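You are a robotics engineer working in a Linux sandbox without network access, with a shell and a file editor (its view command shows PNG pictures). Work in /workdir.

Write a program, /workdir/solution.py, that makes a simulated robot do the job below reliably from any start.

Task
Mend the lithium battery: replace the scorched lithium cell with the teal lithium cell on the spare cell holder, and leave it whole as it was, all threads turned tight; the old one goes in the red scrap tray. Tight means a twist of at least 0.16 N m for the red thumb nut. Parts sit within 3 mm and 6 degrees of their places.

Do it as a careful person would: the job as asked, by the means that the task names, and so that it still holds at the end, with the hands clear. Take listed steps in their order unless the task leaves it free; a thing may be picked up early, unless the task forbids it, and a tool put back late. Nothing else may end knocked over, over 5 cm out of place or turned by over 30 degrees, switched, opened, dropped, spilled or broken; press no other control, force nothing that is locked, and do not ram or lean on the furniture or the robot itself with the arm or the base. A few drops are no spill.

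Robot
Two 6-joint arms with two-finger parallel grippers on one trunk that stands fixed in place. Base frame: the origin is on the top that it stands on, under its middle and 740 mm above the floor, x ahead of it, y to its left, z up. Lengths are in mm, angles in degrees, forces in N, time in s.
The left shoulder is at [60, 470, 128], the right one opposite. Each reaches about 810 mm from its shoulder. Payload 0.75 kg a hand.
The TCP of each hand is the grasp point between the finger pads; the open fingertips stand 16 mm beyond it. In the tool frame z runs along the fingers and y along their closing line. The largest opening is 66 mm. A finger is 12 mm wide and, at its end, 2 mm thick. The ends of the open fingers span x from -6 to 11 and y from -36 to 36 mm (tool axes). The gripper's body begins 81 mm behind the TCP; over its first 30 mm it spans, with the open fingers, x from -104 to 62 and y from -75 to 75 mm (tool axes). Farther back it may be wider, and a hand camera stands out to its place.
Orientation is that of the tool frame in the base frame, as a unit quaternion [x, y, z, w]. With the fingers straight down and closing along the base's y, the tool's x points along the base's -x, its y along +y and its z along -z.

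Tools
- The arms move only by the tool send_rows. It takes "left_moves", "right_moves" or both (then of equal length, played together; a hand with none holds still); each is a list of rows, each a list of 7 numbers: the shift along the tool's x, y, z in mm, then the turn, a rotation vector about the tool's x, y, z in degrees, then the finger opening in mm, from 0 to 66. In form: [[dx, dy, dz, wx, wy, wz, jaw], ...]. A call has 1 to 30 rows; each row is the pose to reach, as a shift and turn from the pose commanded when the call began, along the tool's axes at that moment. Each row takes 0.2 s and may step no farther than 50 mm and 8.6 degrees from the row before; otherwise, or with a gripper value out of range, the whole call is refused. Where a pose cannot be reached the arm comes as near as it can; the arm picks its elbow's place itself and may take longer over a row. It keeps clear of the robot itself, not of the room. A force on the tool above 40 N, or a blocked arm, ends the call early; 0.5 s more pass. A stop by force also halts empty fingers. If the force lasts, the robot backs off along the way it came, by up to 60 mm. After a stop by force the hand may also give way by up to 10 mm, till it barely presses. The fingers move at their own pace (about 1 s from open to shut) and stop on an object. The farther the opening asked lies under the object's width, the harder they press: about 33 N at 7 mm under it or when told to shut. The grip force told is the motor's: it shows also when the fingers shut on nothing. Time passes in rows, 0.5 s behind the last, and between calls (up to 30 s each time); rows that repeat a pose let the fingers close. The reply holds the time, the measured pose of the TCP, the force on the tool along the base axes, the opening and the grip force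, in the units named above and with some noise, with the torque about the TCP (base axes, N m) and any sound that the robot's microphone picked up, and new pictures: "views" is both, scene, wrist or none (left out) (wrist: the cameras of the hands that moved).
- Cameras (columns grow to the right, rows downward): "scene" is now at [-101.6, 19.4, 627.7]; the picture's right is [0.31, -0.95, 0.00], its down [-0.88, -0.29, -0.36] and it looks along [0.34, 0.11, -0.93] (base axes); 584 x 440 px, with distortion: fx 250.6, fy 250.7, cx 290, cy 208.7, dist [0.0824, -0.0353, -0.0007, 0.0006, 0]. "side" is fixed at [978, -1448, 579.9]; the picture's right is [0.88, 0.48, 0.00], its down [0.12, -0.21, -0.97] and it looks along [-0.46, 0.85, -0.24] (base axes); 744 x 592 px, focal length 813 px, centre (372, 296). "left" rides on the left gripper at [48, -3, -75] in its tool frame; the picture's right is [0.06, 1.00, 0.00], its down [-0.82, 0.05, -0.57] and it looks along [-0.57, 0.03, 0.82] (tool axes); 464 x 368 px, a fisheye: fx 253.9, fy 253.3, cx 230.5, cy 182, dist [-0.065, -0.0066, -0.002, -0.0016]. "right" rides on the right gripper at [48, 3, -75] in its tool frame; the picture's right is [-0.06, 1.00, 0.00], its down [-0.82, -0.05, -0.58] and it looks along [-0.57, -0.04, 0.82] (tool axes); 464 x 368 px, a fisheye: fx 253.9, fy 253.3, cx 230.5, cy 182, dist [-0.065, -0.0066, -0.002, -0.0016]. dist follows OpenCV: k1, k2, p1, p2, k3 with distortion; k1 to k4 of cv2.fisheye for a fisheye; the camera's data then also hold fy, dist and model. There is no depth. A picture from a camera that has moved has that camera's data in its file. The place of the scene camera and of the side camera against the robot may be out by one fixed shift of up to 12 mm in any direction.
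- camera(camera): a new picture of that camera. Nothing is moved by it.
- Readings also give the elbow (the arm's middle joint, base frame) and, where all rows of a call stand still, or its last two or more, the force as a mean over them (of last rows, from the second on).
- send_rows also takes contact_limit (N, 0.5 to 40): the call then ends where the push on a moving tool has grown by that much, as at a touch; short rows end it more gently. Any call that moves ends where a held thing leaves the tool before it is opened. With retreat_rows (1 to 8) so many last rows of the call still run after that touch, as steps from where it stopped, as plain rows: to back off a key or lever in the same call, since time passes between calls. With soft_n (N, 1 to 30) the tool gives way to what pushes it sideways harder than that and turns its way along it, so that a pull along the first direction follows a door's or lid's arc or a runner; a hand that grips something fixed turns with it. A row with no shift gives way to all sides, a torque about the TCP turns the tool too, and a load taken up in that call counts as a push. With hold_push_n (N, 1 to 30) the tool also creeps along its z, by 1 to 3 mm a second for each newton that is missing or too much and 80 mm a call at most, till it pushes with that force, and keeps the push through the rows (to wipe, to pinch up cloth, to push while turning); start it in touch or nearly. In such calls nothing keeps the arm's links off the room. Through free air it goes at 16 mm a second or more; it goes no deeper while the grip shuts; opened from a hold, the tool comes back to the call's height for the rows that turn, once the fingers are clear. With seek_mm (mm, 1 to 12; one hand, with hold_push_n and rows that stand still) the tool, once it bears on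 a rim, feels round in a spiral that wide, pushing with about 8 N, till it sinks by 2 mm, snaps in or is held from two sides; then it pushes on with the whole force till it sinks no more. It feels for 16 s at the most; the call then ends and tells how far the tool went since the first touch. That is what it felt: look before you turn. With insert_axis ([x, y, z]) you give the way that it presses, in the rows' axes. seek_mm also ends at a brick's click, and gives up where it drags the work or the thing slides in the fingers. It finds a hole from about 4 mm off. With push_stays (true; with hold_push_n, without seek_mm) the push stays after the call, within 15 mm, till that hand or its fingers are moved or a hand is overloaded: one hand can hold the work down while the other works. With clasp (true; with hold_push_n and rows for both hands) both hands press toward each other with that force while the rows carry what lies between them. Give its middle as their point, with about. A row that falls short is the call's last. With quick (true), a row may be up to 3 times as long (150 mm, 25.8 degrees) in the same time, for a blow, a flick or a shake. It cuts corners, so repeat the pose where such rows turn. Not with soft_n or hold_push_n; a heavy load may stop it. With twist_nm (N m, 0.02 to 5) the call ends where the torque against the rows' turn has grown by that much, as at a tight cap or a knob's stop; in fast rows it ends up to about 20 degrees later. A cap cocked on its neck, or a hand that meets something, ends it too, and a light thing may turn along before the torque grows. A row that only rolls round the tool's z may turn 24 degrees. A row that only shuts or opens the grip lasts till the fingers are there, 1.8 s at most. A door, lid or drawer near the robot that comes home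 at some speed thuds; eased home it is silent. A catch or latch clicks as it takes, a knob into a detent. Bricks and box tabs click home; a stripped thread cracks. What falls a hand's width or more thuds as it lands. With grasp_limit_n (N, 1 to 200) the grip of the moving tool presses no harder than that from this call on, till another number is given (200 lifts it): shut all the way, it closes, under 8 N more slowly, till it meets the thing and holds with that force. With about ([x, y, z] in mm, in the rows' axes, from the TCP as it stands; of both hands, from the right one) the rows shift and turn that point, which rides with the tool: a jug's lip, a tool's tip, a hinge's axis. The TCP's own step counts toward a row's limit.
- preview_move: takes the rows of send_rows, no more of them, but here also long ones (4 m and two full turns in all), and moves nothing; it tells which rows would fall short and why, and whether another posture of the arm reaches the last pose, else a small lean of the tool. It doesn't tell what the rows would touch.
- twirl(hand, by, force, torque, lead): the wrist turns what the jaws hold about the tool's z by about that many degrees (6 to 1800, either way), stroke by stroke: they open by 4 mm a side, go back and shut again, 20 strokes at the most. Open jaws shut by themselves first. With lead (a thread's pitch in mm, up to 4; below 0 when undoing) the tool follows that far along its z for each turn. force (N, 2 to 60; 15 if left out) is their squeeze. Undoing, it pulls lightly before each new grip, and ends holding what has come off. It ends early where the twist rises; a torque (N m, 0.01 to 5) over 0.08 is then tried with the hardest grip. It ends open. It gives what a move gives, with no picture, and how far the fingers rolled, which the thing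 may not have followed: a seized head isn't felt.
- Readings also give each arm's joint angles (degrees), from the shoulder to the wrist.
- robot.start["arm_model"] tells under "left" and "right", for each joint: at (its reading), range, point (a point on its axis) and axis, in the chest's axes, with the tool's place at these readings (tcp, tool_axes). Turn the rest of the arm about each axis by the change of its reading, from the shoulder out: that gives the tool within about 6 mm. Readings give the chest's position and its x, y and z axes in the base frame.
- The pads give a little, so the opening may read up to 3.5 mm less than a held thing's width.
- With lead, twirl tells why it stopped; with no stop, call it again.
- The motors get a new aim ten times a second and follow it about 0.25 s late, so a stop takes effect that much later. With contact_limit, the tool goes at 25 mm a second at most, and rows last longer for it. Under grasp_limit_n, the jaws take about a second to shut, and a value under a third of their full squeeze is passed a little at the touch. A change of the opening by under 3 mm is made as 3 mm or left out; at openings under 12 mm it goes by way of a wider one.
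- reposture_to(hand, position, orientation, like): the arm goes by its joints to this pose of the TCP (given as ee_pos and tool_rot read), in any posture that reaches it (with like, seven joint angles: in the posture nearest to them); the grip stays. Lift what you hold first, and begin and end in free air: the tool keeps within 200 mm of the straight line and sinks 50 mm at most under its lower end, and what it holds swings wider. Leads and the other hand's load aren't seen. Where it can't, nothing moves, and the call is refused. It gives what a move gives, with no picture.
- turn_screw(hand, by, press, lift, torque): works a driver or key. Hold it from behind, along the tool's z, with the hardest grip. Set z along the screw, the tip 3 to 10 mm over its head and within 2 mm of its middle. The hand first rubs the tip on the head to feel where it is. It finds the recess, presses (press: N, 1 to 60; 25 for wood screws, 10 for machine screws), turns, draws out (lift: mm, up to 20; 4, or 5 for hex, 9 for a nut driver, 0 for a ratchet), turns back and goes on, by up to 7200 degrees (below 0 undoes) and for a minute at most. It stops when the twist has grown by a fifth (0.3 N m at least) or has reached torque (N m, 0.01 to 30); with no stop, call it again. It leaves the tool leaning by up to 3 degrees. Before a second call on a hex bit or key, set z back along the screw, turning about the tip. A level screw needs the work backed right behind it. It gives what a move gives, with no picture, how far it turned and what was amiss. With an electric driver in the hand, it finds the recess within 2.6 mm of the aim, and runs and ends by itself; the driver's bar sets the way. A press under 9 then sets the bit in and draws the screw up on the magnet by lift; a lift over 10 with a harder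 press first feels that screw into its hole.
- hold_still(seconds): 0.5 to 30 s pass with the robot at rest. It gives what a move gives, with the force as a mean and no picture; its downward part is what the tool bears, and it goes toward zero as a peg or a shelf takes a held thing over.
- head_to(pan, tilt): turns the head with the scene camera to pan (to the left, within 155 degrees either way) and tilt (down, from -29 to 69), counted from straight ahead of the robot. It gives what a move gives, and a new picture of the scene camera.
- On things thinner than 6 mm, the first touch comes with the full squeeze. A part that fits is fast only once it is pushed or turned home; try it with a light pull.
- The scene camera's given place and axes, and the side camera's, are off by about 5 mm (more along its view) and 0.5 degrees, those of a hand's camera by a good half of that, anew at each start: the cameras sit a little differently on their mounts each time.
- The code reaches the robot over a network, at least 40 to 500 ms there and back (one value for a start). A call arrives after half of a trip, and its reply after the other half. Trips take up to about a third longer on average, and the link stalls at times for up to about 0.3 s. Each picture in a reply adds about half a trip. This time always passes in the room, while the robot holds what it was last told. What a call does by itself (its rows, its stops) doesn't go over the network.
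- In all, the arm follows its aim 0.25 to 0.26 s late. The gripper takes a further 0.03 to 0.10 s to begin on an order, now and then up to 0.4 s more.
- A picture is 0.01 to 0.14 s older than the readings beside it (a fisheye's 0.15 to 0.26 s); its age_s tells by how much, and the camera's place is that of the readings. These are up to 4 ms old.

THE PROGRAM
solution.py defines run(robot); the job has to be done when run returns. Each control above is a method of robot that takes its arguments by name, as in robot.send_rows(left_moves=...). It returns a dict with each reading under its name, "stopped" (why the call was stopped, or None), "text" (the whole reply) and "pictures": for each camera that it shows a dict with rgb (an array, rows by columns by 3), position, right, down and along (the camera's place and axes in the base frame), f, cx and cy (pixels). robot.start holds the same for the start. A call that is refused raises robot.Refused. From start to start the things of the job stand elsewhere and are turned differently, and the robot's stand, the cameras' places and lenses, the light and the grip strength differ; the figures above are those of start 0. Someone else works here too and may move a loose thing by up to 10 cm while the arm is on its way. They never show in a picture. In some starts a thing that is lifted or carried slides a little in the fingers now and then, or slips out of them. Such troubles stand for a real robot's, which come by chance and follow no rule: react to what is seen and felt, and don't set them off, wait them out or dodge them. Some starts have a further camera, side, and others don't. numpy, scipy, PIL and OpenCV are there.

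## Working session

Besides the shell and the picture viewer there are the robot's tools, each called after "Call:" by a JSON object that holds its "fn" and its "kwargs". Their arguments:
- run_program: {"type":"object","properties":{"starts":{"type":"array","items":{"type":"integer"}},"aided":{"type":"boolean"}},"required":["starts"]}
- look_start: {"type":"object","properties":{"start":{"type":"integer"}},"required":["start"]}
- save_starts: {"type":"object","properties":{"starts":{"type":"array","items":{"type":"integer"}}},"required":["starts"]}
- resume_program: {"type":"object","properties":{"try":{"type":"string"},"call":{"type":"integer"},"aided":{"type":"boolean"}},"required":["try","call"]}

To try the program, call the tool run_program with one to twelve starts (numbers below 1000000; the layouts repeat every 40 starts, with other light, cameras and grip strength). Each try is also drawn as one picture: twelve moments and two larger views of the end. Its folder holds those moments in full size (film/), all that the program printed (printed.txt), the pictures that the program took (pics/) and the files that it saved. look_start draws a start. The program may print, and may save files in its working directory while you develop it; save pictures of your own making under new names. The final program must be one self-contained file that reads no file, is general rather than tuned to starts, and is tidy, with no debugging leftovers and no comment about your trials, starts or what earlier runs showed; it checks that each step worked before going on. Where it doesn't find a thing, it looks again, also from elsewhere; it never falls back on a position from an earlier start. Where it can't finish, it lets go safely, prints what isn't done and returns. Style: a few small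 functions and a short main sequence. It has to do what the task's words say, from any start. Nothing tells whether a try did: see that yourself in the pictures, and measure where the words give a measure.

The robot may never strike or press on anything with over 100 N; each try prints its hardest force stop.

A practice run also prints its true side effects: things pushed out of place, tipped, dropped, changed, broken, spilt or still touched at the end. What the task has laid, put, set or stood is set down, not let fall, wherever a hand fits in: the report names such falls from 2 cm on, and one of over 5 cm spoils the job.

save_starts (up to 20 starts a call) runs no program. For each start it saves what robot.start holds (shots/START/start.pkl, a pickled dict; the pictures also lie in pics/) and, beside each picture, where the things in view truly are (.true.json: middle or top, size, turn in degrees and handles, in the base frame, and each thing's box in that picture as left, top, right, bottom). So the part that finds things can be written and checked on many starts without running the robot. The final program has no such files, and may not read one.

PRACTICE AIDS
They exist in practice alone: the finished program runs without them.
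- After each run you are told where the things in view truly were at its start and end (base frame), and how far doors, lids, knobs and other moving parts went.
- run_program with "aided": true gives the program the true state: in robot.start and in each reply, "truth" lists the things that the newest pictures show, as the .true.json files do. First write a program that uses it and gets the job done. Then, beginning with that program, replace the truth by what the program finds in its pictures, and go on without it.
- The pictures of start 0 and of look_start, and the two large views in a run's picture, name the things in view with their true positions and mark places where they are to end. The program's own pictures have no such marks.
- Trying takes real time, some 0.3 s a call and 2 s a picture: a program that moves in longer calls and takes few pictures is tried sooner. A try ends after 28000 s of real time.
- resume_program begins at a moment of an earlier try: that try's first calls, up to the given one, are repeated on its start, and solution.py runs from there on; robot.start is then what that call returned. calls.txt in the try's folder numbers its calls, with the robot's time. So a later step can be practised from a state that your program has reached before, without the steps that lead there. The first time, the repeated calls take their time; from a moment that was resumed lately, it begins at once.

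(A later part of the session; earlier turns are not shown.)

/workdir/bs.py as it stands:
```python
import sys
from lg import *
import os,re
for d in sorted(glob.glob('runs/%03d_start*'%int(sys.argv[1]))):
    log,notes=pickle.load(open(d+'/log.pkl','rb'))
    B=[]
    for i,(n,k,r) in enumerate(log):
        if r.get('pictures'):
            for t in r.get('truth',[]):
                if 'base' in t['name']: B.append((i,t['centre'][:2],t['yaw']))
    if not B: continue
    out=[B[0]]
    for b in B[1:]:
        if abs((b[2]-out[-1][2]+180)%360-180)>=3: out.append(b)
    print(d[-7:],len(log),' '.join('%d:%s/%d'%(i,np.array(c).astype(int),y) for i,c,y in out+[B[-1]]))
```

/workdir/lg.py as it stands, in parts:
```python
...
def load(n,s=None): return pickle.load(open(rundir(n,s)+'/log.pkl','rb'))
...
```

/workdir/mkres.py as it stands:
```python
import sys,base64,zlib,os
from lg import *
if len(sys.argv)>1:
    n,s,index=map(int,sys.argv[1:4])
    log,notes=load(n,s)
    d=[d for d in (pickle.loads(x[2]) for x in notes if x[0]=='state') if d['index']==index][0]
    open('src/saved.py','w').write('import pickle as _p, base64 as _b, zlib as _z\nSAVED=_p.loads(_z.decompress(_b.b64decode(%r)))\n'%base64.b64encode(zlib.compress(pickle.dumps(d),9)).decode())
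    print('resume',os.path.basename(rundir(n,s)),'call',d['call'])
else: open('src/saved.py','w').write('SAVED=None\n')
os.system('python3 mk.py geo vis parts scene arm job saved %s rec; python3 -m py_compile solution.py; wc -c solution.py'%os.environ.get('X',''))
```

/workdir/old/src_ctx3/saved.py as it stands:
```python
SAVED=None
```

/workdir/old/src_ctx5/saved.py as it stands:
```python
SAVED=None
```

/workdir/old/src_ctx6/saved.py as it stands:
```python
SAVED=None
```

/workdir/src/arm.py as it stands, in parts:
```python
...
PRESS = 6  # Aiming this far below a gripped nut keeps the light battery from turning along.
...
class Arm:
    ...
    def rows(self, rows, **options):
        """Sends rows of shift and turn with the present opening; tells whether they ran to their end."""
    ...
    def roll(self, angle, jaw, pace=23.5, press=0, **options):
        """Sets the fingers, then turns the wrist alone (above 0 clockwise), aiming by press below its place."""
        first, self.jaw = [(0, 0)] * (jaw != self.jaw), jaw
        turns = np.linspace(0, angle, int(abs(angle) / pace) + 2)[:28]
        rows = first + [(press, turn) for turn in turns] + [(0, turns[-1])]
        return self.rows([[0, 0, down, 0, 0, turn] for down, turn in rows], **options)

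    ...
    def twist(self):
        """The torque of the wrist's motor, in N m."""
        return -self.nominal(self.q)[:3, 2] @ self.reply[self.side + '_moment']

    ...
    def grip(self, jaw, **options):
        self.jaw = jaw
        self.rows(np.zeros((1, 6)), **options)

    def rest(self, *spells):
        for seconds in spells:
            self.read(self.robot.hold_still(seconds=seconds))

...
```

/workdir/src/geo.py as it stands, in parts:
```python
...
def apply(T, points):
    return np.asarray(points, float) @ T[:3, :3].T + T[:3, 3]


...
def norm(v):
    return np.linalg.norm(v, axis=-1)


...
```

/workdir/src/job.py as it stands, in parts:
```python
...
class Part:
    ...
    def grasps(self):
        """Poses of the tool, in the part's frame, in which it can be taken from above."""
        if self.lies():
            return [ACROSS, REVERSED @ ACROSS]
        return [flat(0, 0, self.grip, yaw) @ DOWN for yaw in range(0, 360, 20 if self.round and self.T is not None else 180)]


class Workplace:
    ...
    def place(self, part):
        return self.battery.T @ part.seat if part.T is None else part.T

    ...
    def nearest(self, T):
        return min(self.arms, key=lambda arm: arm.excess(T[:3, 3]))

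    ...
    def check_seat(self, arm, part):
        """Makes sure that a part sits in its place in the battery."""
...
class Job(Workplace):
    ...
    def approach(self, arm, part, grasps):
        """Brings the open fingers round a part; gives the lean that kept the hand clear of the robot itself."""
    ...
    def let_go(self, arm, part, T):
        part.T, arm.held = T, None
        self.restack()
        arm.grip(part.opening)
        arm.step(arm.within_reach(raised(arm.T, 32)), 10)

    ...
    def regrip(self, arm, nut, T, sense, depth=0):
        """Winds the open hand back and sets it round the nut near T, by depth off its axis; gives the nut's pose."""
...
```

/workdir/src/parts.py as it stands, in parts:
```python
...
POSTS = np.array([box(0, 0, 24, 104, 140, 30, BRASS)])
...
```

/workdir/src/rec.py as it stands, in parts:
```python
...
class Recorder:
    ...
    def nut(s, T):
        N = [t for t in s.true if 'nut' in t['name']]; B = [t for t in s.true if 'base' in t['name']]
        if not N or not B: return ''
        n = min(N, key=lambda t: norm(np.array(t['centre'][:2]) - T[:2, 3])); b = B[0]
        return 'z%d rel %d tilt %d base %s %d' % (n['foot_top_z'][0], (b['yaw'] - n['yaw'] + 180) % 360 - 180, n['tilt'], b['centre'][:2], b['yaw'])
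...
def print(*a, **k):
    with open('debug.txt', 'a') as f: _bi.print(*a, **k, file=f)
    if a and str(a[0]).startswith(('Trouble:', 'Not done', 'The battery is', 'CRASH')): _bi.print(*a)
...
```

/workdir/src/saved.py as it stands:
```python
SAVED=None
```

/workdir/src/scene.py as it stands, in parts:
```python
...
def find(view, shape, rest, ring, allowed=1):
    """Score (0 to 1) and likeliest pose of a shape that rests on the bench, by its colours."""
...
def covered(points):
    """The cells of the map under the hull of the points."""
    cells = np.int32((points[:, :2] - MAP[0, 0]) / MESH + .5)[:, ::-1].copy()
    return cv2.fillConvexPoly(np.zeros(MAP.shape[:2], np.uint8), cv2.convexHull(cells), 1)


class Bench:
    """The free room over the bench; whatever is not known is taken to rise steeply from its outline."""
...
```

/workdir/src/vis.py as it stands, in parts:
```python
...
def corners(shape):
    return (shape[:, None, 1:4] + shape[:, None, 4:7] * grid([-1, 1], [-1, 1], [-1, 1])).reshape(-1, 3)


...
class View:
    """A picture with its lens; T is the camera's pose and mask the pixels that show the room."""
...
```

Call:
{"fn": "run_program", "kwargs": {"starts": [87,88,89,91,92,93,94,95,96,98,99,102], "aided": true}}

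```text
start 87: the program ran to its end; ended at 1171 s after 461 calls; force stops 0; side effects: none; picture: runs/048_start87/film.png
truly, at the start (base frame, mm): battery base middle [184.0, 53.0, 52.0], turned -125.0 degrees; teal lithium cell middle [202.0, 78.0, 41.0], turned -125.0 degrees; teal lithium cell middle [190.0, 61.0, 41.0], turned -125.0 degrees; teal lithium cell middle [252.0, -259.0, 37.0], turned -100.0 degrees; teal lithium cell middle [166.0, 27.0, 41.0], turned -125.0 degrees; grey battery hood middle [184.0, 53.0, 78.0], turned -125.0 degrees; red thumb nut middle [218.0, 102.0, 102.0], turned -125.0 degrees; red thumb nut middle [150.0, 3.0, 102.0], turned -125.0 degrees; scorched lithium cell middle [178.0, 44.0, 41.0], turned -125.0 degrees; red scrap tray top [240.0, 270.0, 4.0], turned -90.0 degrees; battery leaflet middle [432.0, 8.0, 133.0], turned -85.0 degrees; spare cell holder middle [252.0, -259.0, 11.0], turned -100.0 degrees; red scrap tray middle [240.0, 270.0, 14.0], turned -90.0 degrees; yellow polishing cloth middle [423.0, 360.0, 18.0], its own corners [[497.0, 340.0, 1.0], [512.0, 424.0, 7.0], [339.0, 338.0, 1.0], [414.0, 235.0, 1.0]], 29% lying open
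truly, at the end (base frame, mm): battery base middle [176.0, 57.0, 52.0], turned -118.0 degrees; teal lithium cell middle [191.0, 85.0, 41.0], turned -118.0 degrees; teal lithium cell middle [181.0, 67.0, 41.0], turned -118.0 degrees; teal lithium cell middle [171.0, 48.0, 41.0], turned -91.0 degrees; teal lithium cell middle [161.0, 29.0, 41.0], turned -118.0 degrees; grey battery hood middle [176.0, 58.0, 78.0], turned -118.0 degrees; red thumb nut middle [204.0, 110.0, 102.0], turned 176.0 degrees; red thumb nut middle [148.0, 4.0, 102.0], turned 17.0 degrees; scorched lithium cell middle [241.0, 276.0, 13.0], turned 0.0 degrees; red scrap tray top [240.0, 270.0, 4.0], turned -90.0 degrees; spare cell holder middle [252.0, -259.0, 11.0], turned -100.0 degrees; red scrap tray middle [240.0, 270.0, 14.0], turned -90.0 degrees; yellow polishing cloth middle [423.0, 360.0, 18.0], its own corners [[497.0, 340.0, 1.0], [512.0, 424.0, 7.0], [339.0, 338.0, 1.0], [414.0, 235.0, 1.0]], 29% lying open
The battery is mended.

start 88: the program ran to its end; ended at 1065 s after 457 calls; force stops 0; side effects: none; picture: runs/048_start88/film.png
truly, at the start (base frame, mm): battery base middle [229.0, 29.0, 52.0], turned -49.0 degrees; teal lithium cell middle [209.0, 52.0, 41.0], turned -49.0 degrees; teal lithium cell middle [223.0, 37.0, 41.0], turned -49.0 degrees; teal lithium cell middle [162.0, -230.0, 33.0], turned -143.0 degrees; teal lithium cell middle [250.0, 5.0, 41.0], turned -49.0 degrees; grey battery hood middle [229.0, 29.0, 78.0], turned -49.0 degrees; red thumb nut middle [190.0, 74.0, 102.0], turned -49.0 degrees; red thumb nut middle [269.0, -16.0, 102.0], turned -49.0 degrees; scorched lithium cell middle [236.0, 21.0, 41.0],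 turned -49.0 degrees; red scrap tray top [195.0, 208.0, 4.0], turned -92.0 degrees; battery leaflet middle [453.0, -51.0, 133.0], turned -89.0 degrees; yellow polishing cloth middle [373.0, 310.0, 18.0], its own corners [[447.0, 290.0, 1.0], [462.0, 374.0, 7.0], [289.0, 288.0, 1.0], [364.0, 185.0, 1.0]], 29% lying open; red scrap tray middle [195.0, 208.0, 14.0], turned -92.0 degrees; spare cell holder middle [225.0, -255.0, 11.0], turned -115.0 degrees
truly, at the end (base frame, mm): battery base middle [226.0, 29.0, 52.0], turned -55.0 degrees; teal lithium cell middle [208.0, 55.0, 41.0], turned -55.0 degrees; teal lithium cell middle [220.0, 38.0, 41.0], turned -55.0 degrees; teal lithium cell middle [232.0, 21.0, 41.0], turned -80.0 degrees; teal lithium cell middle [244.0, 3.0, 41.0], turned -56.0 degrees; grey battery hood middle [227.0, 29.0, 78.0], turned -55.0 degrees; red thumb nut middle [191.0, 78.0, 102.0], turned -105.0 degrees; red thumb nut middle [260.0, -20.0, 102.0], turned -57.0 degrees; scorched lithium cell middle [200.0, 214.0, 13.0], turned 118.0 degrees; red scrap tray top [195.0, 208.0, 4.0], turned -92.0 degrees; spare cell holder middle [225.0, -255.0, 11.0], turned -115.0 degrees; yellow polishing cloth middle [373.0, 310.0, 18.0], its own corners [[447.0, 290.0, 1.0], [462.0, 374.0, 7.0], [289.0, 288.0, 1.0], [364.0, 185.0, 1.0]], 29% lying open; red scrap tray middle [195.0, 208.0, 14.0], turned -92.0 degrees
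The battery is mended.

start 89: the program ran to its end; ended at 1103 s after 492 calls; force stops 0; side effects: none; picture: runs/048_start89/film.png
truly, at the start (base frame, mm): battery base middle [257.0, 90.0, 52.0], turned -43.0 degrees; teal lithium cell middle [234.0, 111.0, 41.0], turned -43.0 degrees; teal lithium cell middle [250.0, 97.0, 41.0], turned -43.0 degrees; teal lithium cell middle [211.0, -175.0, 33.0], turned 108.0 degrees; teal lithium cell middle [280.0, 68.0, 41.0], turned -43.0 degrees; grey battery hood middle [257.0, 89.0, 78.0], turned -43.0 degrees; red thumb nut middle [214.0, 130.0, 102.0], turned -43.0 degrees; red thumb nut middle [301.0, 49.0, 102.0], turned -43.0 degrees; scorched lithium cell middle [265.0, 82.0, 41.0], turned -43.0 degrees; red scrap tray top [271.0, 272.0, 4.0], turned -88.0 degrees; battery leaflet middle [473.0, 42.0, 133.0], turned -94.0 degrees; spare cell holder middle [264.0, -125.0, 11.0], turned -92.0 degrees; yellow polishing cloth middle [423.0, 410.0, 18.0], its own corners [[497.0, 390.0, 1.0], [512.0, 474.0, 7.0], [339.0, 387.0, 1.0], [414.0, 284.0, 1.0]], 29% lying open; red scrap tray middle [271.0, 272.0, 14.0], turned -88.0 degrees
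truly, at the end (base frame, mm): battery base middle [258.0, 96.0, 52.0], turned -44.0 degrees; teal lithium cell middle [236.0, 118.0, 41.0], turned -44.0 degrees; teal lithium cell middle [251.0, 104.0, 41.0], turned -44.0 degrees; teal lithium cell middle [265.0, 89.0, 41.0], turned 124.0 degrees; teal lithium cell middle [281.0, 74.0, 41.0], turned -44.0 degrees; grey battery hood middle [258.0, 97.0, 78.0], turned -44.0 degrees; red thumb nut middle [215.0, 138.0, 102.0], turned -117.0 degrees; red thumb nut middle [301.0, 54.0, 102.0], turned -140.0 degrees; scorched lithium cell middle [281.0, 238.0, 13.0], turned 112.0 degrees; red scrap tray top [270.0, 272.0, 4.0], turned -88.0 degrees; red scrap tray middle [270.0, 272.0, 14.0], turned -88.0 degrees; yellow polishing cloth middle [423.0, 410.0, 18.0], its own corners [[497.0, 390.0, 1.0], [512.0, 474.0, 7.0], [339.0, 387.0, 1.0], [414.0, 284.0, 1.0]], 29% lying open; spare cell holder middle [264.0, -125.0, 11.0], turned -92.0 degrees
The battery is mended.

start 91: the program ran to its end; ended at 1195 s after 464 calls; force stops 0; side effects: none; picture: runs/048_start91/film.png
truly, at the start (base frame, mm): battery base middle [177.0, 66.0, 52.0], turned -143.0 degrees; teal lithium cell middle [203.0, 84.0, 41.0], turned -143.0 degrees; teal lithium cell middle [186.0, 72.0, 41.0], turned -143.0 degrees; teal lithium cell middle [207.0, -78.0, 33.0], turned 175.0 degrees; teal lithium cell middle [152.0, 47.0, 41.0], turned -143.0 degrees; grey battery hood middle [177.0, 66.0, 78.0], turned -143.0 degrees; red thumb nut middle [225.0, 102.0, 102.0], turned -143.0 degrees; red thumb nut middle [129.0, 30.0, 102.0], turned -143.0 degrees; scorched lithium cell middle [169.0, 59.0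, 41.0], turned -143.0 degrees; red scrap tray top [274.0, 335.0, 4.0], turned -104.0 degrees; red scrap tray middle [274.0, 335.0, 14.0], turned -104.0 degrees; yellow polishing cloth middle [423.0, 460.0, 18.0], its own corners [[497.0, 440.0, 1.0], [512.0, 524.0, 7.0], [339.0, 437.0, 1.0], [414.0, 334.0, 1.0]], 29% lying open; battery leaflet middle [410.0, 25.0, 133.0], turned -87.0 degrees; spare cell holder middle [259.0, -151.0, 11.0], turned -86.0 degrees
truly, at the end (base frame, mm): battery base middle [177.0, 74.0, 52.0], turned -144.0 degrees; teal lithium cell middle [202.0, 93.0, 41.0], turned -144.0 degrees; teal lithium cell middle [185.0, 81.0, 41.0], turned -144.0 degrees; teal lithium cell middle [168.0, 68.0, 41.0], turned 102.0 degrees; teal lithium cell middle [151.0, 56.0, 41.0], turned -144.0 degrees; grey battery hood middle [177.0, 75.0, 78.0], turned -144.0 degrees; red thumb nut middle [225.0, 110.0, 102.0], turned 139.0 degrees; red thumb nut middle [128.0, 39.0, 102.0], turned 139.0 degrees; scorched lithium cell middle [296.0, 329.0, 13.0], turned 154.0 degrees; red scrap tray top [274.0, 335.0, 4.0], turned -104.0 degrees; red scrap tray middle [274.0, 335.0, 14.0], turned -104.0 degrees; yellow polishing cloth middle [423.0, 460.0, 18.0], its own corners [[497.0, 440.0, 1.0], [512.0, 524.0, 7.0], [339.0, 437.0, 1.0], [414.0, 334.0, 1.0]], 29% lying open; spare cell holder middle [259.0, -151.0, 11.0], turned -86.0 degrees
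The battery is mended.

start 92: the program ran to its end; ended at 1235 s after 469 calls; force stops 0; side effects: none; picture: runs/048_start92/film.png
truly, at the start (base frame, mm): battery base middle [140.0, 20.0, 52.0], turned 111.0 degrees; teal lithium cell middle [151.0, -9.0, 41.0], turned 111.0 degrees; teal lithium cell middle [144.0, 11.0, 41.0], turned 111.0 degrees; teal lithium cell middle [-29.0, 221.0, 37.0], turned 78.0 degrees; teal lithium cell middle [128.0, 50.0, 41.0], turned 111.0 degrees; grey battery hood middle [140.0, 20.0, 78.0], turned 111.0 degrees; red thumb nut middle [162.0, -36.0, 102.0], turned 111.0 degrees; red thumb nut middle [118.0, 76.0, 102.0], turned 111.0 degrees; scorched lithium cell middle [136.0, 30.0, 41.0], turned 111.0 degrees; red scrap tray top [8.0, -194.0, 4.0], turned 102.0 degrees; red scrap tray middle [8.0, -194.0, 14.0], turned 102.0 degrees; spare cell holder middle [-29.0, 221.0, 11.0], turned 78.0 degrees
truly, at the end (base frame, mm): battery base middle [145.0, 26.0, 52.0], turned 108.0 degrees; teal lithium cell middle [154.0, -4.0, 41.0], turned 108.0 degrees; teal lithium cell middle [148.0, 16.0, 41.0], turned 108.0 degrees; teal lithium cell middle [142.0, 36.0, 41.0], turned 5.0 degrees; teal lithium cell middle [135.0, 56.0, 41.0], turned 108.0 degrees; grey battery hood middle [145.0, 26.0, 78.0], turned 108.0 degrees; red thumb nut middle [163.0, -31.0, 102.0], turned 132.0 degrees; red thumb nut middle [127.0, 83.0, 102.0], turned 49.0 degrees; scorched lithium cell middle [8.0, -213.0, 13.0], turned 116.0 degrees; red scrap tray top [8.0, -194.0, 4.0], turned 102.0 degrees; red scrap tray middle [8.0, -194.0, 14.0], turned 102.0 degrees; spare cell holder middle [-29.0, 221.0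, 11.0], turned 78.0 degrees
The battery is mended.

start 93: the program ran to its end; ended at 1159 s after 453 calls; force stops 0; side effects: none; picture: runs/048_start93/film.png
truly, at the start (base frame, mm): battery base middle [149.0, 75.0, 52.0], turned -128.0 degrees; teal lithium cell middle [168.0, 99.0, 41.0], turned -128.0 degrees; teal lithium cell middle [155.0, 83.0, 41.0], turned -128.0 degrees; teal lithium cell middle [252.0, -136.0, 33.0], turned -83.0 degrees; teal lithium cell middle [129.0, 50.0, 41.0], turned -128.0 degrees; grey battery hood middle [149.0, 75.0, 78.0], turned -128.0 degrees; red thumb nut middle [185.0, 122.0, 102.0], turned -128.0 degrees; red thumb nut middle [112.0, 27.0, 102.0], turned -128.0 degrees; scorched lithium cell middle [142.0, 66.0, 41.0], turned -128.0 degrees; red scrap tray top [251.0, 279.0, 4.0], turned -112.0 degrees; spare cell holder middle [270.0, -214.0, 11.0], turned -76.0 degrees; red scrap tray middle [251.0, 279.0, 14.0], turned -112.0 degrees; yellow polishing cloth middle [423.0, 410.0, 18.0], its own corners [[497.0, 390.0, 1.0], [512.0, 474.0, 7.0], [339.0, 387.0, 1.0], [414.0, 284.0, 1.0]], 29% lying open; battery leaflet middle [484.0, 20.0, 133.0], turned -99.0 degrees
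truly, at the end (base frame, mm): battery base middle [147.0, 81.0, 52.0], turned -129.0 degrees; teal lithium cell middle [167.0, 105.0, 41.0], turned -129.0 degrees; teal lithium cell middle [153.0, 89.0, 41.0], turned -129.0 degrees; teal lithium cell middle [140.0, 72.0, 41.0], turned -92.0 degrees; teal lithium cell middle [127.0, 56.0, 41.0], turned -129.0 degrees; grey battery hood middle [147.0, 81.0, 78.0], turned -130.0 degrees; red thumb nut middle [184.0, 127.0, 102.0], turned -155.0 degrees; red thumb nut middle [109.0, 34.0, 102.0], turned 148.0 degrees; scorched lithium cell middle [249.0, 277.0, 13.0], turned -38.0 degrees; red scrap tray top [252.0, 279.0, 4.0], turned -112.0 degrees; red scrap tray middle [252.0, 279.0, 14.0], turned -112.0 degrees; spare cell holder middle [270.0, -214.0, 11.0], turned -76.0 degrees; yellow polishing cloth middle [423.0, 410.0, 18.0], its own corners [[497.0, 390.0, 1.0], [512.0, 474.0, 7.0], [339.0, 387.0, 1.0], [414.0, 284.0, 1.0]], 29% lying open
The battery is mended.

start 94: the program ran to its end; ended at 1169 s after 468 calls; force stops 0; side effects: none; picture: runs/048_start94/film.png
truly, at the start (base frame, mm): battery base middle [64.0, -180.0, 52.0], turned -142.0 degrees; teal lithium cell middle [89.0, -161.0, 41.0], turned -142.0 degrees; teal lithium cell middle [72.0, -174.0, 41.0], turned -142.0 degrees; teal lithium cell middle [205.0, -316.0, 37.0], turned -94.0 degrees; teal lithium cell middle [39.0, -199.0, 41.0], turned -142.0 degrees; grey battery hood middle [64.0, -180.0, 78.0], turned -142.0 degrees; red thumb nut middle [111.0, -143.0, 102.0], turned -142.0 degrees; red thumb nut middle [17.0, -217.0, 102.0], turned -142.0 degrees; scorched lithium cell middle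 [56.0, -187.0, 41.0], turned -142.0 degrees; red scrap tray top [190.0, 220.0, 4.0], turned -90.0 degrees; yellow polishing cloth middle [373.0, 310.0, 18.0], its own corners [[447.0, 290.0, 1.0], [462.0, 374.0, 7.0], [289.0, 288.0, 1.0], [364.0, 185.0, 1.0]], 29% lying open; spare cell holder middle [205.0, -316.0, 11.0], turned -94.0 degrees; red scrap tray middle [190.0, 220.0, 14.0], turned -90.0 degrees; battery leaflet middle [397.0, -80.0, 133.0], turned -103.0 degrees
truly, at the end (base frame, mm): battery base middle [66.0, -188.0, 52.0], turned -142.0 degrees; teal lithium cell middle [90.0, -168.0, 41.0], turned -142.0 degrees; teal lithium cell middle [74.0, -181.0, 41.0], turned -142.0 degrees; teal lithium cell middle [58.0, -194.0, 41.0], turned -167.0 degrees; teal lithium cell middle [41.0, -207.0, 41.0], turned -142.0 degrees; orange cell spacer middle [66.0, -187.0, 70.0], turned -142.0 degrees; blue contact board middle [66.0, -187.0, 82.0], turned -142.0 degrees; grey battery hood middle [66.0, -187.0, 78.0], turned -142.0 degrees; red thumb nut middle [113.0, -151.0, 102.0], turned 76.0 degrees; red thumb nut middle [18.0, -225.0, 102.0], turned 163.0 degrees; scorched lithium cell middle [193.0, 222.0, 13.0], turned 118.0 degrees; red scrap tray top [190.0, 220.0, 4.0], turned -90.0 degrees; spare cell holder middle [205.0, -316.0, 11.0], turned -94.0 degrees; yellow polishing cloth middle [373.0, 310.0, 18.0], its own corners [[447.0, 290.0, 1.0], [462.0, 374.0, 7.0], [289.0, 288.0, 1.0], [364.0, 185.0, 1.0]], 29% lying open; red scrap tray middle [190.0, 220.0, 14.0], turned -90.0 degrees; battery leaflet middle [397.0, -80.0, 133.0], turned -103.0 degrees
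The battery is mended.

start 95: the program ran to its end; ended at 1194 s after 484 calls; force stops 0; side effects: none; picture: runs/048_start95/film.png
truly, at the start (base frame, mm): battery base middle [170.0, 43.0, 52.0], turned -111.0 degrees; teal lithium cell middle [182.0, 72.0, 41.0], turned -111.0 degrees; teal lithium cell middle [174.0, 53.0, 41.0], turned -111.0 degrees; teal lithium cell middle [221.0, -124.0, 33.0], turned -146.0 degrees; teal lithium cell middle [159.0, 13.0, 41.0], turned -111.0 degrees; grey battery hood middle [170.0, 43.0, 78.0], turned -111.0 degrees; red thumb nut middle [192.0, 99.0, 102.0], turned -111.0 degrees; red thumb nut middle [149.0, -13.0, 102.0], turned -111.0 degrees; scorched lithium cell middle [167.0, 33.0, 41.0], turned -111.0 degrees; red scrap tray top [193.0, 309.0, 4.0], turned -90.0 degrees; battery leaflet middle [380.0, 45.0, 133.0], turned -94.0 degrees; spare cell holder middle [203.0, -192.0, 11.0], turned -95.0 degrees; yellow polishing cloth middle [373.0, 410.0, 18.0], its own corners [[447.0, 390.0, 1.0], [462.0, 474.0, 7.0], [289.0, 387.0, 1.0], [364.0, 284.0, 1.0]], 29% lying open; red scrap tray middle [193.0, 309.0, 14.0], turned -90.0 degrees
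truly, at the end (base frame, mm): battery base middle [169.0, 47.0, 52.0], turned -107.0 degrees; teal lithium cell middle [178.0, 77.0, 41.0], turned -107.0 degrees; teal lithium cell middle [172.0, 57.0, 41.0], turned -107.0 degrees; teal lithium cell middle [165.0, 37.0, 41.0], turned 106.0 degrees; teal lithium cell middle [159.0, 17.0, 41.0], turned -107.0 degrees; grey battery hood middle [168.0, 48.0, 78.0], turned -107.0 degrees; red thumb nut middle [186.0, 104.0, 102.0], turned -163.0 degrees; red thumb nut middle [151.0, -10.0, 102.0], turned -126.0 degrees; scorched lithium cell middle [193.0, 307.0, 13.0], turned 165.0 degrees; red scrap tray top [193.0, 309.0, 4.0], turned -90.0 degrees; red scrap tray middle [193.0, 309.0, 14.0], turned -90.0 degrees; yellow polishing cloth middle [373.0, 410.0, 18.0], its own corners [[447.0, 390.0, 1.0], [462.0, 474.0, 7.0], [289.0, 387.0, 1.0], [364.0, 284.0, 1.0]], 29% lying open; spare cell holder middle [203.0, -192.0, 11.0], turned -95.0 degrees; battery leaflet middle [380.0, 45.0, 133.0], turned -94.0 degrees
Trouble: the board is not where it was
The battery is mended.

start 96: the program ran to its end; ended at 1227 s after 488 calls; force stops 0; side effects: none; picture: runs/048_start96/film.png
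truly, at the start (base frame, mm): battery base middle [192.0, 38.0, 52.0], turned -41.0 degrees; teal lithium cell middle [168.0, 59.0, 41.0], turned -41.0 degrees; teal lithium cell middle [184.0, 45.0, 41.0], turned -41.0 degrees; teal lithium cell middle [286.0, -207.0, 37.0], turned -107.0 degrees; teal lithium cell middle [216.0, 17.0, 41.0], turned -41.0 degrees; grey battery hood middle [192.0, 38.0, 78.0], turned -41.0 degrees; red thumb nut middle [147.0, 78.0, 102.0], turned -41.0 degrees; red thumb nut middle [237.0, -2.0, 102.0], turned -41.0 degrees; scorched lithium cell middle [200.0, 31.0, 41.0], turned -41.0 degrees; red scrap tray top [263.0, 237.0, 4.0], turned -78.0 degrees; battery leaflet middle [505.0, -60.0, 133.0], turned -87.0 degrees; yellow polishing cloth middle [423.0, 360.0, 18.0], its own corners [[497.0, 340.0, 1.0], [512.0, 424.0, 7.0], [339.0, 338.0, 1.0], [414.0, 235.0, 1.0]], 29% lying open; spare cell holder middle [286.0, -207.0, 11.0], turned -107.0 degrees; red scrap tray middle [263.0, 237.0, 14.0], turned -78.0 degrees
truly, at the end (base frame, mm): battery base middle [188.0, 34.0, 52.0], turned -48.0 degrees; teal lithium cell middle [167.0, 57.0, 41.0], turned -49.0 degrees; teal lithium cell middle [181.0, 42.0, 41.0], turned -48.0 degrees; teal lithium cell middle [194.0, 26.0, 41.0], turned -25.0 degrees; teal lithium cell middle [209.0, 10.0, 41.0], turned -48.0 degrees; grey battery hood middle [188.0, 34.0, 78.0], turned -48.0 degrees; red thumb nut middle [148.0, 79.0, 102.0], turned -138.0 degrees; red thumb nut middle [227.0, -11.0, 102.0], turned 159.0 degrees; scorched lithium cell middle [267.0, 244.0, 13.0], turned 13.0 degrees; red scrap tray top [263.0, 238.0, 4.0], turned -78.0 degrees; red scrap tray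 middle [263.0, 238.0, 14.0], turned -78.0 degrees; yellow polishing cloth middle [423.0, 360.0, 18.0], its own corners [[497.0, 340.0, 1.0], [512.0, 424.0, 7.0], [339.0, 338.0, 1.0], [414.0, 235.0, 1.0]], 29% lying open; spare cell holder middle [286.0, -207.0, 11.0], turned -107.0 degrees
The battery is mended.

start 98: the program ran to its end; ended at 1164 s after 446 calls; force stops 0; side effects: none; picture: runs/048_start98/film.png
truly, at the start (base frame, mm): battery base middle [229.0, 8.0, 52.0], turned -94.0 degrees; teal lithium cell middle [231.0, 40.0, 41.0], turned -94.0 degrees; teal lithium cell middle [229.0, 19.0, 41.0], turned -94.0 degrees; teal lithium cell middle [165.0, -230.0, 33.0], turned -152.0 degrees; teal lithium cell middle [227.0, -23.0, 41.0], turned -94.0 degrees; grey battery hood middle [229.0, 8.0, 78.0], turned -94.0 degrees; red thumb nut middle [233.0, 68.0, 102.0], turned -94.0 degrees; red thumb nut middle [225.0, -52.0, 102.0], turned -94.0 degrees; scorched lithium cell middle [228.0, -2.0, 41.0], turned -94.0 degrees; red scrap tray top [200.0, 204.0, 4.0], turned -91.0 degrees; battery leaflet middle [436.0, -106.0, 133.0], turned -88.0 degrees; red scrap tray middle [200.0, 204.0, 14.0], turned -91.0 degrees; yellow polishing cloth middle [373.0, 310.0, 18.0], its own corners [[447.0, 290.0, 1.0], [462.0, 374.0, 7.0], [289.0, 287.0, 1.0], [364.0, 184.0, 1.0]], 29% lying open; spare cell holder middle [235.0, -267.0, 11.0], turned -79.0 degrees
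truly, at the end (base frame, mm): battery base middle [227.0, 12.0, 52.0], turned -96.0 degrees; teal lithium cell middle [230.0, 44.0, 41.0], turned -96.0 degrees; teal lithium cell middle [228.0, 23.0, 41.0], turned -96.0 degrees; teal lithium cell middle [226.0, 2.0, 41.0], turned -139.0 degrees; teal lithium cell middle [224.0, -19.0, 41.0], turned -96.0 degrees; grey battery hood middle [227.0, 13.0, 78.0], turned -96.0 degrees; red thumb nut middle [233.0, 72.0, 102.0], turned 5.0 degrees; red thumb nut middle [221.0, -47.0, 102.0], turned -145.0 degrees; scorched lithium cell middle [213.0, 196.0, 13.0], turned -59.0 degrees; red scrap tray top [200.0, 204.0, 4.0], turned -91.0 degrees; spare cell holder middle [235.0, -267.0, 11.0], turned -79.0 degrees; yellow polishing cloth middle [373.0, 310.0, 18.0], its own corners [[447.0, 290.0, 1.0], [462.0, 374.0, 7.0], [289.0, 287.0, 1.0], [364.0, 184.0, 1.0]], 29% lying open; red scrap tray middle [200.0, 204.0, 14.0], turned -91.0 degrees; battery leaflet middle [436.0, -106.0, 133.0], turned -88.0 degrees
The battery is mended.

start 99: the program ran to its end; ended at 1227 s after 470 calls; force stops 0; side effects: none; picture: runs/048_start99/film.png
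truly, at the start (base frame, mm): battery base middle [131.0, 55.0, 52.0], turned -91.0 degrees; teal lithium cell middle [131.0, 86.0, 41.0], turned -91.0 degrees; teal lithium cell middle [131.0, 65.0, 41.0], turned -91.0 degrees; teal lithium cell middle [216.0, -260.0, 33.0], turned 153.0 degrees; teal lithium cell middle [130.0, 23.0, 41.0], turned -91.0 degrees; grey battery hood middle [131.0, 55.0, 78.0], turned -91.0 degrees; red thumb nut middle [131.0, 115.0, 102.0], turned -91.0 degrees; red thumb nut middle [130.0, -5.0, 102.0], turned -91.0 degrees; scorched lithium cell middle [131.0, 44.0, 41.0], turned -91.0 degrees; red scrap tray top [201.0, 264.0, 4.0], turned -86.0 degrees; yellow polishing cloth middle [373.0, 360.0, 18.0], its own corners [[447.0, 340.0, 1.0], [462.0, 424.0, 7.0], [289.0, 337.0, 1.0], [364.0, 234.0, 1.0]], 29% lying open; red scrap tray middle [201.0, 264.0, 14.0], turned -86.0 degrees; spare cell holder middle [214.0, -197.0, 11.0], turned -93.0 degrees
truly, at the end (base frame, mm): battery base middle [128.0, 54.0, 52.0], turned -91.0 degrees; teal lithium cell middle [129.0, 86.0, 41.0], turned -91.0 degrees; teal lithium cell middle [129.0, 65.0, 41.0], turned -91.0 degrees; teal lithium cell middle [128.0, 44.0, 41.0], turned -168.0 degrees; teal lithium cell middle [128.0, 23.0, 41.0], turned -91.0 degrees; grey battery hood middle [128.0, 54.0, 78.0], turned -91.0 degrees; red thumb nut middle [129.0, 114.0, 102.0], turned -140.0 degrees; red thumb nut middle [127.0, -6.0, 102.0], turned 22.0 degrees; scorched lithium cell middle [221.0, 251.0, 13.0], turned -38.0 degrees; red scrap tray top [201.0, 264.0, 4.0], turned -86.0 degrees; red scrap tray middle [201.0, 264.0, 14.0], turned -86.0 degrees; yellow polishing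 cloth middle [373.0, 360.0, 18.0], its own corners [[447.0, 340.0, 1.0], [462.0, 424.0, 7.0], [289.0, 337.0, 1.0], [364.0, 234.0, 1.0]], 29% lying open; spare cell holder middle [214.0, -197.0, 11.0], turned -93.0 degrees
The battery is mended.

start 102: the program ran to its end; ended at 1264 s after 547 calls; force stops 0; side effects: none; picture: runs/048_start102/film.png
truly, at the start (base frame, mm): battery base middle [262.0, 71.0, 52.0], turned -74.0 degrees; teal lithium cell middle [253.0, 101.0, 41.0], turned -74.0 degrees; teal lithium cell middle [259.0, 81.0, 41.0], turned -74.0 degrees; teal lithium cell middle [271.0, -123.0, 37.0], turned -78.0 degrees; teal lithium cell middle [271.0, 41.0, 41.0], turned -74.0 degrees; grey battery hood middle [262.0, 71.0, 78.0], turned -74.0 degrees; red thumb nut middle [245.0, 129.0, 102.0], turned -74.0 degrees; red thumb nut middle [278.0, 13.0, 102.0], turned -74.0 degrees; scorched lithium cell middle [265.0, 61.0, 41.0], turned -74.0 degrees; red scrap tray top [273.0, 291.0, 4.0], turned -97.0 degrees; yellow polishing cloth middle [423.0, 410.0, 18.0], its own corners [[497.0, 390.0, 1.0], [512.0, 474.0, 7.0], [339.0, 387.0, 1.0], [414.0, 284.0, 1.0]], 29% lying open; red scrap tray middle [273.0, 291.0, 14.0], turned -97.0 degrees; battery leaflet middle [440.0, -16.0, 133.0], turned -91.0 degrees; spare cell holder middle [271.0, -123.0, 11.0], turned -78.0 degrees
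truly, at the end (base frame, mm): battery base middle [258.0, 83.0, 52.0], turned -73.0 degrees; teal lithium cell middle [249.0, 113.0, 41.0], turned -73.0 degrees; teal lithium cell middle [255.0, 93.0, 41.0], turned -74.0 degrees; teal lithium cell middle [261.0, 73.0, 41.0], turned -99.0 degrees; teal lithium cell middle [267.0, 53.0, 41.0], turned -73.0 degrees; grey battery hood middle [258.0, 83.0, 78.0], turned -73.0 degrees; red thumb nut middle [240.0, 140.0, 102.0], turned -125.0 degrees; red thumb nut middle [276.0, 26.0, 102.0], turned -44.0 degrees; scorched lithium cell middle [278.0, 292.0, 13.0], turned -51.0 degrees; red scrap tray top [273.0, 291.0, 4.0], turned -97.0 degrees; red scrap tray middle [273.0, 291.0, 14.0], turned -97.0 degrees; yellow polishing cloth middle [423.0, 410.0, 18.0], its own corners [[497.0, 390.0, 1.0], [512.0, 474.0, 7.0], [339.0, 387.0, 1.0], [414.0, 284.0, 1.0]], 29% lying open; spare cell holder middle [270.0, -125.0, 11.0], turned -78.0 degrees
The battery is mended.
```

```bash
cd /workdir; for s in 87 88 89 91 92 93 94 95 96 98 99 102; do echo "--- $s"; grep -A300 "== 12" runs/048_start$s/debug.txt | grep -E "tighten|Trouble|SOUND" | cut -c1-170 ; done; python3 bs.py 48; grep -h "scrap rate" runs/048*/debug.txt | tr -d '\n'; echo; grep -c "gate" runs/048*/debug.txt | tr '\n' ' '
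```

```text
--- 87
   tighten drag 0.05 [ 8.2  9.5 22.6 24.8 29.7] Fz 5 22.8 22.2
   tighten drag 0.05 [ 7.7 12.1 28.3 26.7] Fz 2 22.8 22.4
--- 88
   tighten drag 0.06 [ 4.7 18.5 29.5 33.7] Fz -0 22.9 22.6
   tighten drag 0.06 [12.  23.9 19.6 29.2 33.3] Fz 7 22.6 22.6
--- 89
   tighten drag 0.06 [ 7.3 14.9 18.8 18.1 18.8 25.8 30.8] Fz 1 22.7 22.2
   tighten drag 0.07 [ 0.   4.9 13.4 16.8 15.3 23.4 26.2 23.8 36. ] Fz 8 22.9 22.0
--- 91
   tighten drag 0.07 [21.7 27.1 34.8] Fz 2 22.5 22.2
   tighten drag 0.07 [23.2 27.8 18.2 12.6 27.3] Fz 6 22.4 22.4
--- 92
   tighten drag 0.06 [25.4 29.7] Fz 5 22.4 22.6
   tighten drag 0.06 [ 4.7 11.6  8.7 22.3 23.5 26.7 35.6] Fz 1 22.8 22.4
--- 93
   tighten drag 0.06 [27.8 29.9] Fz 4 22.4 22.4
   tighten drag 0.05 [-0.2 22.9 25.9 30.7] Fz 6 22.6 22.4
--- 94
   tighten drag 0.02 [21.4 18.9 35.1 41.1] Fz 6 22.9 22.2
   tighten drag 0.06 [ 7.6 16.4 23.5 29.  37.1] Fz 1 22.9 22.4
--- 95
   tighten drag 0.06 [11.5  9.5 21.1 25.3 24.6 34.4] Fz 4 22.8 22.2
   tighten drag 0.06 [15.2 11.9 15.4 36.2 29.7] Fz 1 22.8 22.4
--- 96
   tighten drag 0.06 [ 3.8  8.9 10.7  9.8 11.  10.6 15.3 16.  16.4 17.7 19.2] Fz 4 22.8 22.8
   tighten drag 0.06 [10.8 20.3 14.8 18.9 18.7 22.4 25.5 25.1] Fz 2 22.5 22.3
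   tighten drag 0.07 [ 6.8 14.3 30.4 39.5] Fz 7 22.8 22.3
--- 98
   tighten drag 0.06 [10.5 18.7 22.7 28.9 30.5] Fz 7 22.5 22.2
   tighten drag 0.06 [ 5.8 28.1 29.6] Fz 0 22.8 22.5
--- 99
   tighten drag 0.07 [ 1.1 18.  26.1 29.3] Fz 3 22.6 22.2
   tighten drag 0.03 [ 8.9  4.3 27.3 37.3] Fz 6 22.8 22.2
--- 102
   tighten drag 0.05 [31.9 29.5] Fz 0 22.4 22.4
   tighten drag 0.06 [-2.7 -2.9 -4.5  1.3 -2.6  1.5  5.3  2.5  1.2  1.   3.7] Fz 0 22.7 22.7
   tighten drag 0.06 [24.5 25.5 17.9 14.9 28.5] Fz 4 22.4 22.4
tart102 548 0:[262  71]/-74 546:[258  83]/-73
start87 462 0:[184  53]/-125 99:[180  54]/-122 371:[177  52]/-119 460:[176  57]/-118
start88 458 0:[229  29]/-49 399:[228  23]/-52 456:[226  29]/-55 456:[226  29]/-55
start89 493 0:[257  90]/-43 491:[258  96]/-44
start91 465 0:[177  66]/-143 389:[176  68]/-146 463:[177  74]/-144
start92 470 0:[140  20]/111 375:[144  17]/108 468:[145  26]/108
start93 454 0:[149  75]/-128 452:[147  81]/-129
start94 469 0:[  64 -180]/-142 465:[  66 -188]/-142
start95 485 0:[170  43]/-111 402:[168  41]/-108 483:[169  47]/-107
start96 489 0:[192  38]/-41 409:[190  31]/-44 466:[188  32]/-47 487:[188  34]/-48
start98 447 0:[229   8]/-94 444:[227  12]/-96
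start99 471 0:[131  55]/-91 469:[128  54]/-91
   scrap rate 55 8.7   scrap rate 55 11.1   scrap rate 55 15.3   scrap rate 55 -3.1   scrap rate 46 0.2   scrap rate 37 19.1   scrap rate 55 -15.4   scrap rate 46 17.7   scrap rate 55 21.0   scrap rate 55 11.7   scrap rate 55 25.0   scrap rate 55 17.4   scrap rate 55 17.9   scrap rate 55 17.3   scrap rate 55 8.9
runs/048_start102/debug.txt:18 runs/048_start87/debug.txt:12 runs/048_start88/debug.txt:11 runs/048_start89/debug.txt:13 runs/048_start91/debug.txt:11 runs/048_start92/debug.txt:11 runs/048_start93/debug.txt:11 runs/048_start94/debug.txt:11 runs/048_start95/debug.txt:19 runs/048_start96/debug.txt:11 runs/048_start98/debug.txt:14 runs/048_start99/debug.txt:11 
```

```bash
cd /workdir && cat > src/exp17.py <<'E'

def steps(job):
    def probe(nut):
        arm = job.nearest(job.place(nut))
        job.approach(arm, nut, nut.grasps())
        T = job.regrip(arm, nut, job.place(nut), 1, 2.5)
        arm.grip(0); arm.rows([[0, 0, PRESS, 0, 0, 0]] * 2)
        for i in range(10):
            arm.roll(3, 0)
            tw = [arm.twist()]
            for _ in range(3): arm.rest(.5); tw.append(arm.twist())
            REC.true = REC.last['truth']
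            print('probe q %.1f twist %.3f' % (arm.q[5], np.mean(tw)), REC.nut(T))
            if np.mean(tw) > .42: break
        arm.rows([[0, 0, -PRESS, 0, 0, 0]] * 2)
        job.let_go(arm, nut, None)
        job.check_seat(arm, nut)
    return [('x', None)] * 14 + [('probe', probe, nut) for nut in job.nuts[::-1]] + [('again', job.fasten, job.nuts[0])]
E
X=exp17 python3 mkres.py 48 96 14
```

```text
608955 solution.py
resume 048_start96 call 487
```

Call:
{"fn": "resume_program", "kwargs": {"try": "048_start96", "call": 487, "aided": true}}

```text
start 96: the program ran to its end; ended at 1436 s after 133 calls; force stops 0; side effects: none; picture: runs/049_start96/film.png
truly, at the start (base frame, mm): battery base middle [192.0, 38.0, 52.0], turned -41.0 degrees; teal lithium cell middle [168.0, 59.0, 41.0], turned -41.0 degrees; teal lithium cell middle [184.0, 45.0, 41.0], turned -41.0 degrees; teal lithium cell middle [286.0, -207.0, 37.0], turned -107.0 degrees; teal lithium cell middle [216.0, 17.0, 41.0], turned -41.0 degrees; grey battery hood middle [192.0, 38.0, 78.0], turned -41.0 degrees; red thumb nut middle [147.0, 78.0, 102.0], turned -41.0 degrees; red thumb nut middle [237.0, -2.0, 102.0], turned -41.0 degrees; scorched lithium cell middle [200.0, 31.0, 41.0], turned -41.0 degrees; red scrap tray top [263.0, 237.0, 4.0], turned -78.0 degrees; battery leaflet middle [505.0, -60.0, 133.0], turned -87.0 degrees; yellow polishing cloth middle [423.0, 360.0, 18.0], its own corners [[497.0, 340.0, 1.0], [512.0, 424.0, 7.0], [339.0, 338.0, 1.0], [414.0, 235.0, 1.0]], 29% lying open; spare cell holder middle [286.0, -207.0, 11.0], turned -107.0 degrees; red scrap tray middle [263.0, 237.0, 14.0], turned -78.0 degrees
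truly, at the end (base frame, mm): battery base middle [186.0, 34.0, 52.0], turned -51.0 degrees; teal lithium cell middle [166.0, 59.0, 41.0], turned -51.0 degrees; teal lithium cell middle [180.0, 42.0, 41.0], turned -51.0 degrees; teal lithium cell middle [193.0, 26.0, 41.0], turned -27.0 degrees; teal lithium cell middle [206.0, 10.0, 41.0], turned -51.0 degrees; grey battery hood middle [187.0, 35.0, 78.0], turned -51.0 degrees; red thumb nut middle [148.0, 81.0, 102.0], turned -147.0 degrees; red thumb nut middle [224.0, -12.0, 102.0], turned 157.0 degrees; scorched lithium cell middle [267.0, 244.0, 13.0], turned 13.0 degrees; red scrap tray top [263.0, 238.0, 4.0], turned -78.0 degrees; red scrap tray middle [263.0, 238.0, 14.0], turned -78.0 degrees; yellow polishing cloth middle [423.0, 360.0, 18.0], its own corners [[497.0, 340.0, 1.0], [512.0, 424.0, 7.0], [339.0, 338.0, 1.0], [414.0, 235.0, 1.0]], 29% lying open; spare cell holder middle [286.0, -207.0, 11.0], turned -107.0 degrees
The battery is mended.
```

```bash
cd /workdir && grep -E "probe|stroke|tighten|==|Trouble" runs/049_start96/debug.txt | cut -c1-150;  grep -A300 "== 12" runs/048_start96/debug.txt | grep -E "stroke|turned|tighten" | cut -c1-140 | sed -n 9,24p
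```

```text
   stroke 1 2.5 off [-0.1  0.1  0.1] z 96.1 m 0.74 z96 rel 153 tilt 0 base [188.0, 34.0] -48
probe q -157.5 twist 0.270 z96 rel 153 tilt 0 base [188.0, 34.0] -48
probe q -154.8 twist 0.383 z96 rel 153 tilt 0 base [188.0, 34.0] -48
probe q -152.0 twist 0.315 z96 rel 152 tilt 0 base [188.0, 34.0] -49
probe q -148.6 twist 0.257 z96 rel 152 tilt 0 base [188.0, 34.0] -49
probe q -145.3 twist 0.240 z96 rel 152 tilt 0 base [188.0, 34.0] -49
probe q -142.5 twist 0.238 z96 rel 152 tilt 0 base [188.0, 34.0] -49
probe q -139.1 twist 0.169 z96 rel 152 tilt 0 base [188.0, 34.0] -49
probe q -135.9 twist 0.095 z96 rel 152 tilt 0 base [188.0, 34.0] -49
probe q -133.2 twist 0.179 z96 rel 152 tilt 0 base [188.0, 34.0] -49
probe q -130.9 twist 0.291 z96 rel 152 tilt 0 base [188.0, 34.0] -49
== 15 probe call 543 t=1304
   stroke 1 2.5 off [-0.5 -0.5 -0.5] z 95.5 m 0.69 z96 rel 89 tilt 0 base [187.0, 32.0] -50
probe q -157.1 twist 0.192 z96 rel 90 tilt 0 base [187.0, 32.0] -50
probe q -154.5 twist 0.274 z96 rel 91 tilt 0 base [187.0, 32.0] -50
probe q -151.3 twist 0.239 z96 rel 92 tilt 0 base [187.0, 32.0] -50
probe q -148.0 twist 0.176 z96 rel 93 tilt 0 base [187.0, 32.0] -50
probe q -145.3 twist 0.238 z96 rel 93 tilt 0 base [187.0, 32.0] -50
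probe q -141.9 twist 0.166 z96 rel 94 tilt 0 base [187.0, 32.0] -50
probe q -138.7 twist 0.093 z96 rel 94 tilt 0 base [187.0, 32.0] -50
probe q -135.4 twist 0.093 z96 rel 94 tilt 0 base [187.0, 32.0] -50
probe q -132.9 twist 0.101 z96 rel 94 tilt 0 base [187.0, 32.0] -50
probe q -130.0 twist 0.178 z96 rel 95 tilt 0 base [187.0, 32.0] -50
== 16 again call 601 t=1396
   stroke 1 2.5 off [-0.4 -0.3 -0.5] z 95.5 m 0.68 z96 rel 95 tilt 0 base [186.0, 34.0] -50
   tighten drag 0.07 [30.7 26.6] Fz 11 22.3 22.8
== 17 end call 618 t=1429
   stroke 1 0.0 off [ 0.2 -1.  -0.2] z 97.8 m 0.73 z97 rel 115 tilt 0 base [191.0, 33.0] -43
      turned to 159 w 22.8 twist 0.03
   stroke 1 0.0 off [-0.3 -1.5 -0.8] z 97.0 m 0.71 z96 rel 72 tilt 0 base [191.0, 33.0] -43
      turned to 159 w 22.3 twist 0.14
   stroke 1 2.5 off [-0.2 -1.5 -0.7] z 96.3 m 0.69 z96 rel 31 tilt 0 base [191.0, 33.0] -43
   tighten drag 0.06 [ 3.8  8.9 10.7  9.8 11.  10.6 15.3 16.  16.4 17.7 19.2] Fz 4 22.8 22.8
   stroke 1 2.5 off [-1.6 -3.2 -0.3] z 96.0 m 0.74 z95 rel 106 tilt 0 base [190.0, 31.0] -44
   tighten drag 0.06 [10.8 20.3 14.8 18.9 18.7 22.4 25.5 25.1] Fz 2 22.5 22.3
   stroke 1 0.0 off [-0.6  0.3 -0.9] z 99.6 m 0.68 z100 rel -91 tilt 0 base [190.0, 30.0] -46
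      turned to 159 w 22.8 twist 0.05
   stroke 1 0.0 off [-0.8  0.3  0.1] z 99.7 m 0.72 z99 rel -132 tilt 0 base [190.0, 31.0] -46
      turned to 160 w 22.3 twist 0.08
   stroke 1 0.0 off [-0.2  0.9 -0.6] z 99.0 m 0.67 z99 rel -179 tilt 0 base [190.0, 31.0] -46
      turned to 160 w 22.8 twist 0.02
   stroke 1 0.0 off [ 0.1  1.  -0.5] z 98.5 m 0.74 z98 rel 141 tilt 0 base [190.0, 31.0] -46
      turned to 160 w 22.3 twist -0.01
```

```bash
cd /workdir && python3 mkres.py; for n in 039 040 041 043 045 046 048; do ls -d runs/${n}_* 2>/dev/null | wc -l; done | tr '\n' ' '; echo; grep -h "^Trouble" runs/04[3568]*/debug.txt runs/041*/debug.txt | sed 's/\[.*//' | sort | uniq -c | sort -rn; grep -l "slipped out" runs/0[34]*/debug.txt; grep -h "slid " runs/04[13568]*/debug.txt | awk '$3>$2+0.1' | wc -l; cat runs/04[13568]*/printed.txt | grep -ci "fall\|fell"
```

```text
70696 solution.py
1 1 12 12 12 8 12 
     13 Trouble: the left hand does not get to 
      6 Trouble: the right hand does not get to 
      4 Trouble: the hood is not where it was
      4 Trouble: the battery is nowhere to be seen
      3 Trouble: the nut is not between the fingers
      2 Trouble: the spacer is not where it was
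      2 Trouble: the battery is not where it was
      1 Trouble: the spare cell is not where it was
      1 Trouble: the nut is not where it was
      1 Trouble: the board is not where it was
runs/037_start41/debug.txt
18
0
```

```bash
cd /workdir && cat > t54.py <<'E'
import sys; from lg import *
from job import *
for s in map(int,sys.argv[2:]):
    log,notes=load(int(sys.argv[1]),s); out=[]; seen=set()
    for x in notes:
        if x[0]!='survey' or len(x[3])<3: continue
        b=[(sh,T) for sh,T in x[3] if abs(sh[0,4]-85.3)<.1][0]
        if len(b[0]) in seen: continue
        seen.add(len(b[0]))
        view=View(pic(log,x[1],'scene'),x[2])
        bench=Bench(view,x[3]+[(POSTS,b[1])])
        allowed=bench.space[...,-1]>0
        for sh,T in x[3]:
            if T is not b[1]: allowed&=covered(apply(T,corners(sh)))==0
        sc,T=find(view,b[0],np.eye(4),16,allowed)
        out.append('%d:%.2f/%.0f'%(len(b[0]),sc,norm(T[:2,3]-b[1][:2,3])))
    print(s,' '.join(out),flush=True)
E
python3 t54.py 48 87 88 89 91 92 93 & python3 t54.py 48 94 95 96 98 99 102; wait
```

```text
94 38:0.84/1 36:0.87/1 34:0.93/4 22:0.67/1 14:0.75/1 9:0.74/1
87 38:0.80/1 36:0.85/6 34:0.87/6 22:0.63/5 14:0.74/4 9:0.69/3
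95 38:0.82/2 36:0.83/8 34:0.88/2 22:0.59/10 14:0.73/10 9:0.69/1
88 38:0.81/1 36:0.84/8 34:0.86/7 22:0.69/7 14:0.72/10 9:0.70/5
96 38:0.81/3 36:0.85/5 34:0.88/12 22:0.63/4 14:0.74/4 9:0.61/1
89 38:0.81/2 36:0.83/3 34:0.87/5 22:0.65/1 14:0.70/3 9:0.68/3 7:0.72/5
98 38:0.83/3 36:0.86/7 34:0.92/3 22:0.68/3 14:0.72/4 9:0.70/2
91 38:0.83/2 36:0.83/6 34:0.93/6 22:0.61/3 14:0.71/7 9:0.46/52
99 38:0.79/2 36:0.82/3 34:0.91/3 22:0.63/4 14:0.73/4 9:0.72/4
92 38:0.84/1 36:0.87/1 34:0.92/6 22:0.68/1 14:0.76/2 9:0.69/3
102 38:0.86/3 36:0.89/8 34:0.92/9 22:0.68/6 14:0.76/12 9:0.68/11 7:0.74/6
93 38:0.85/3 36:0.87/4 34:0.93/6 22:0.66/3 14:0.76/2 9:0.68/6
```

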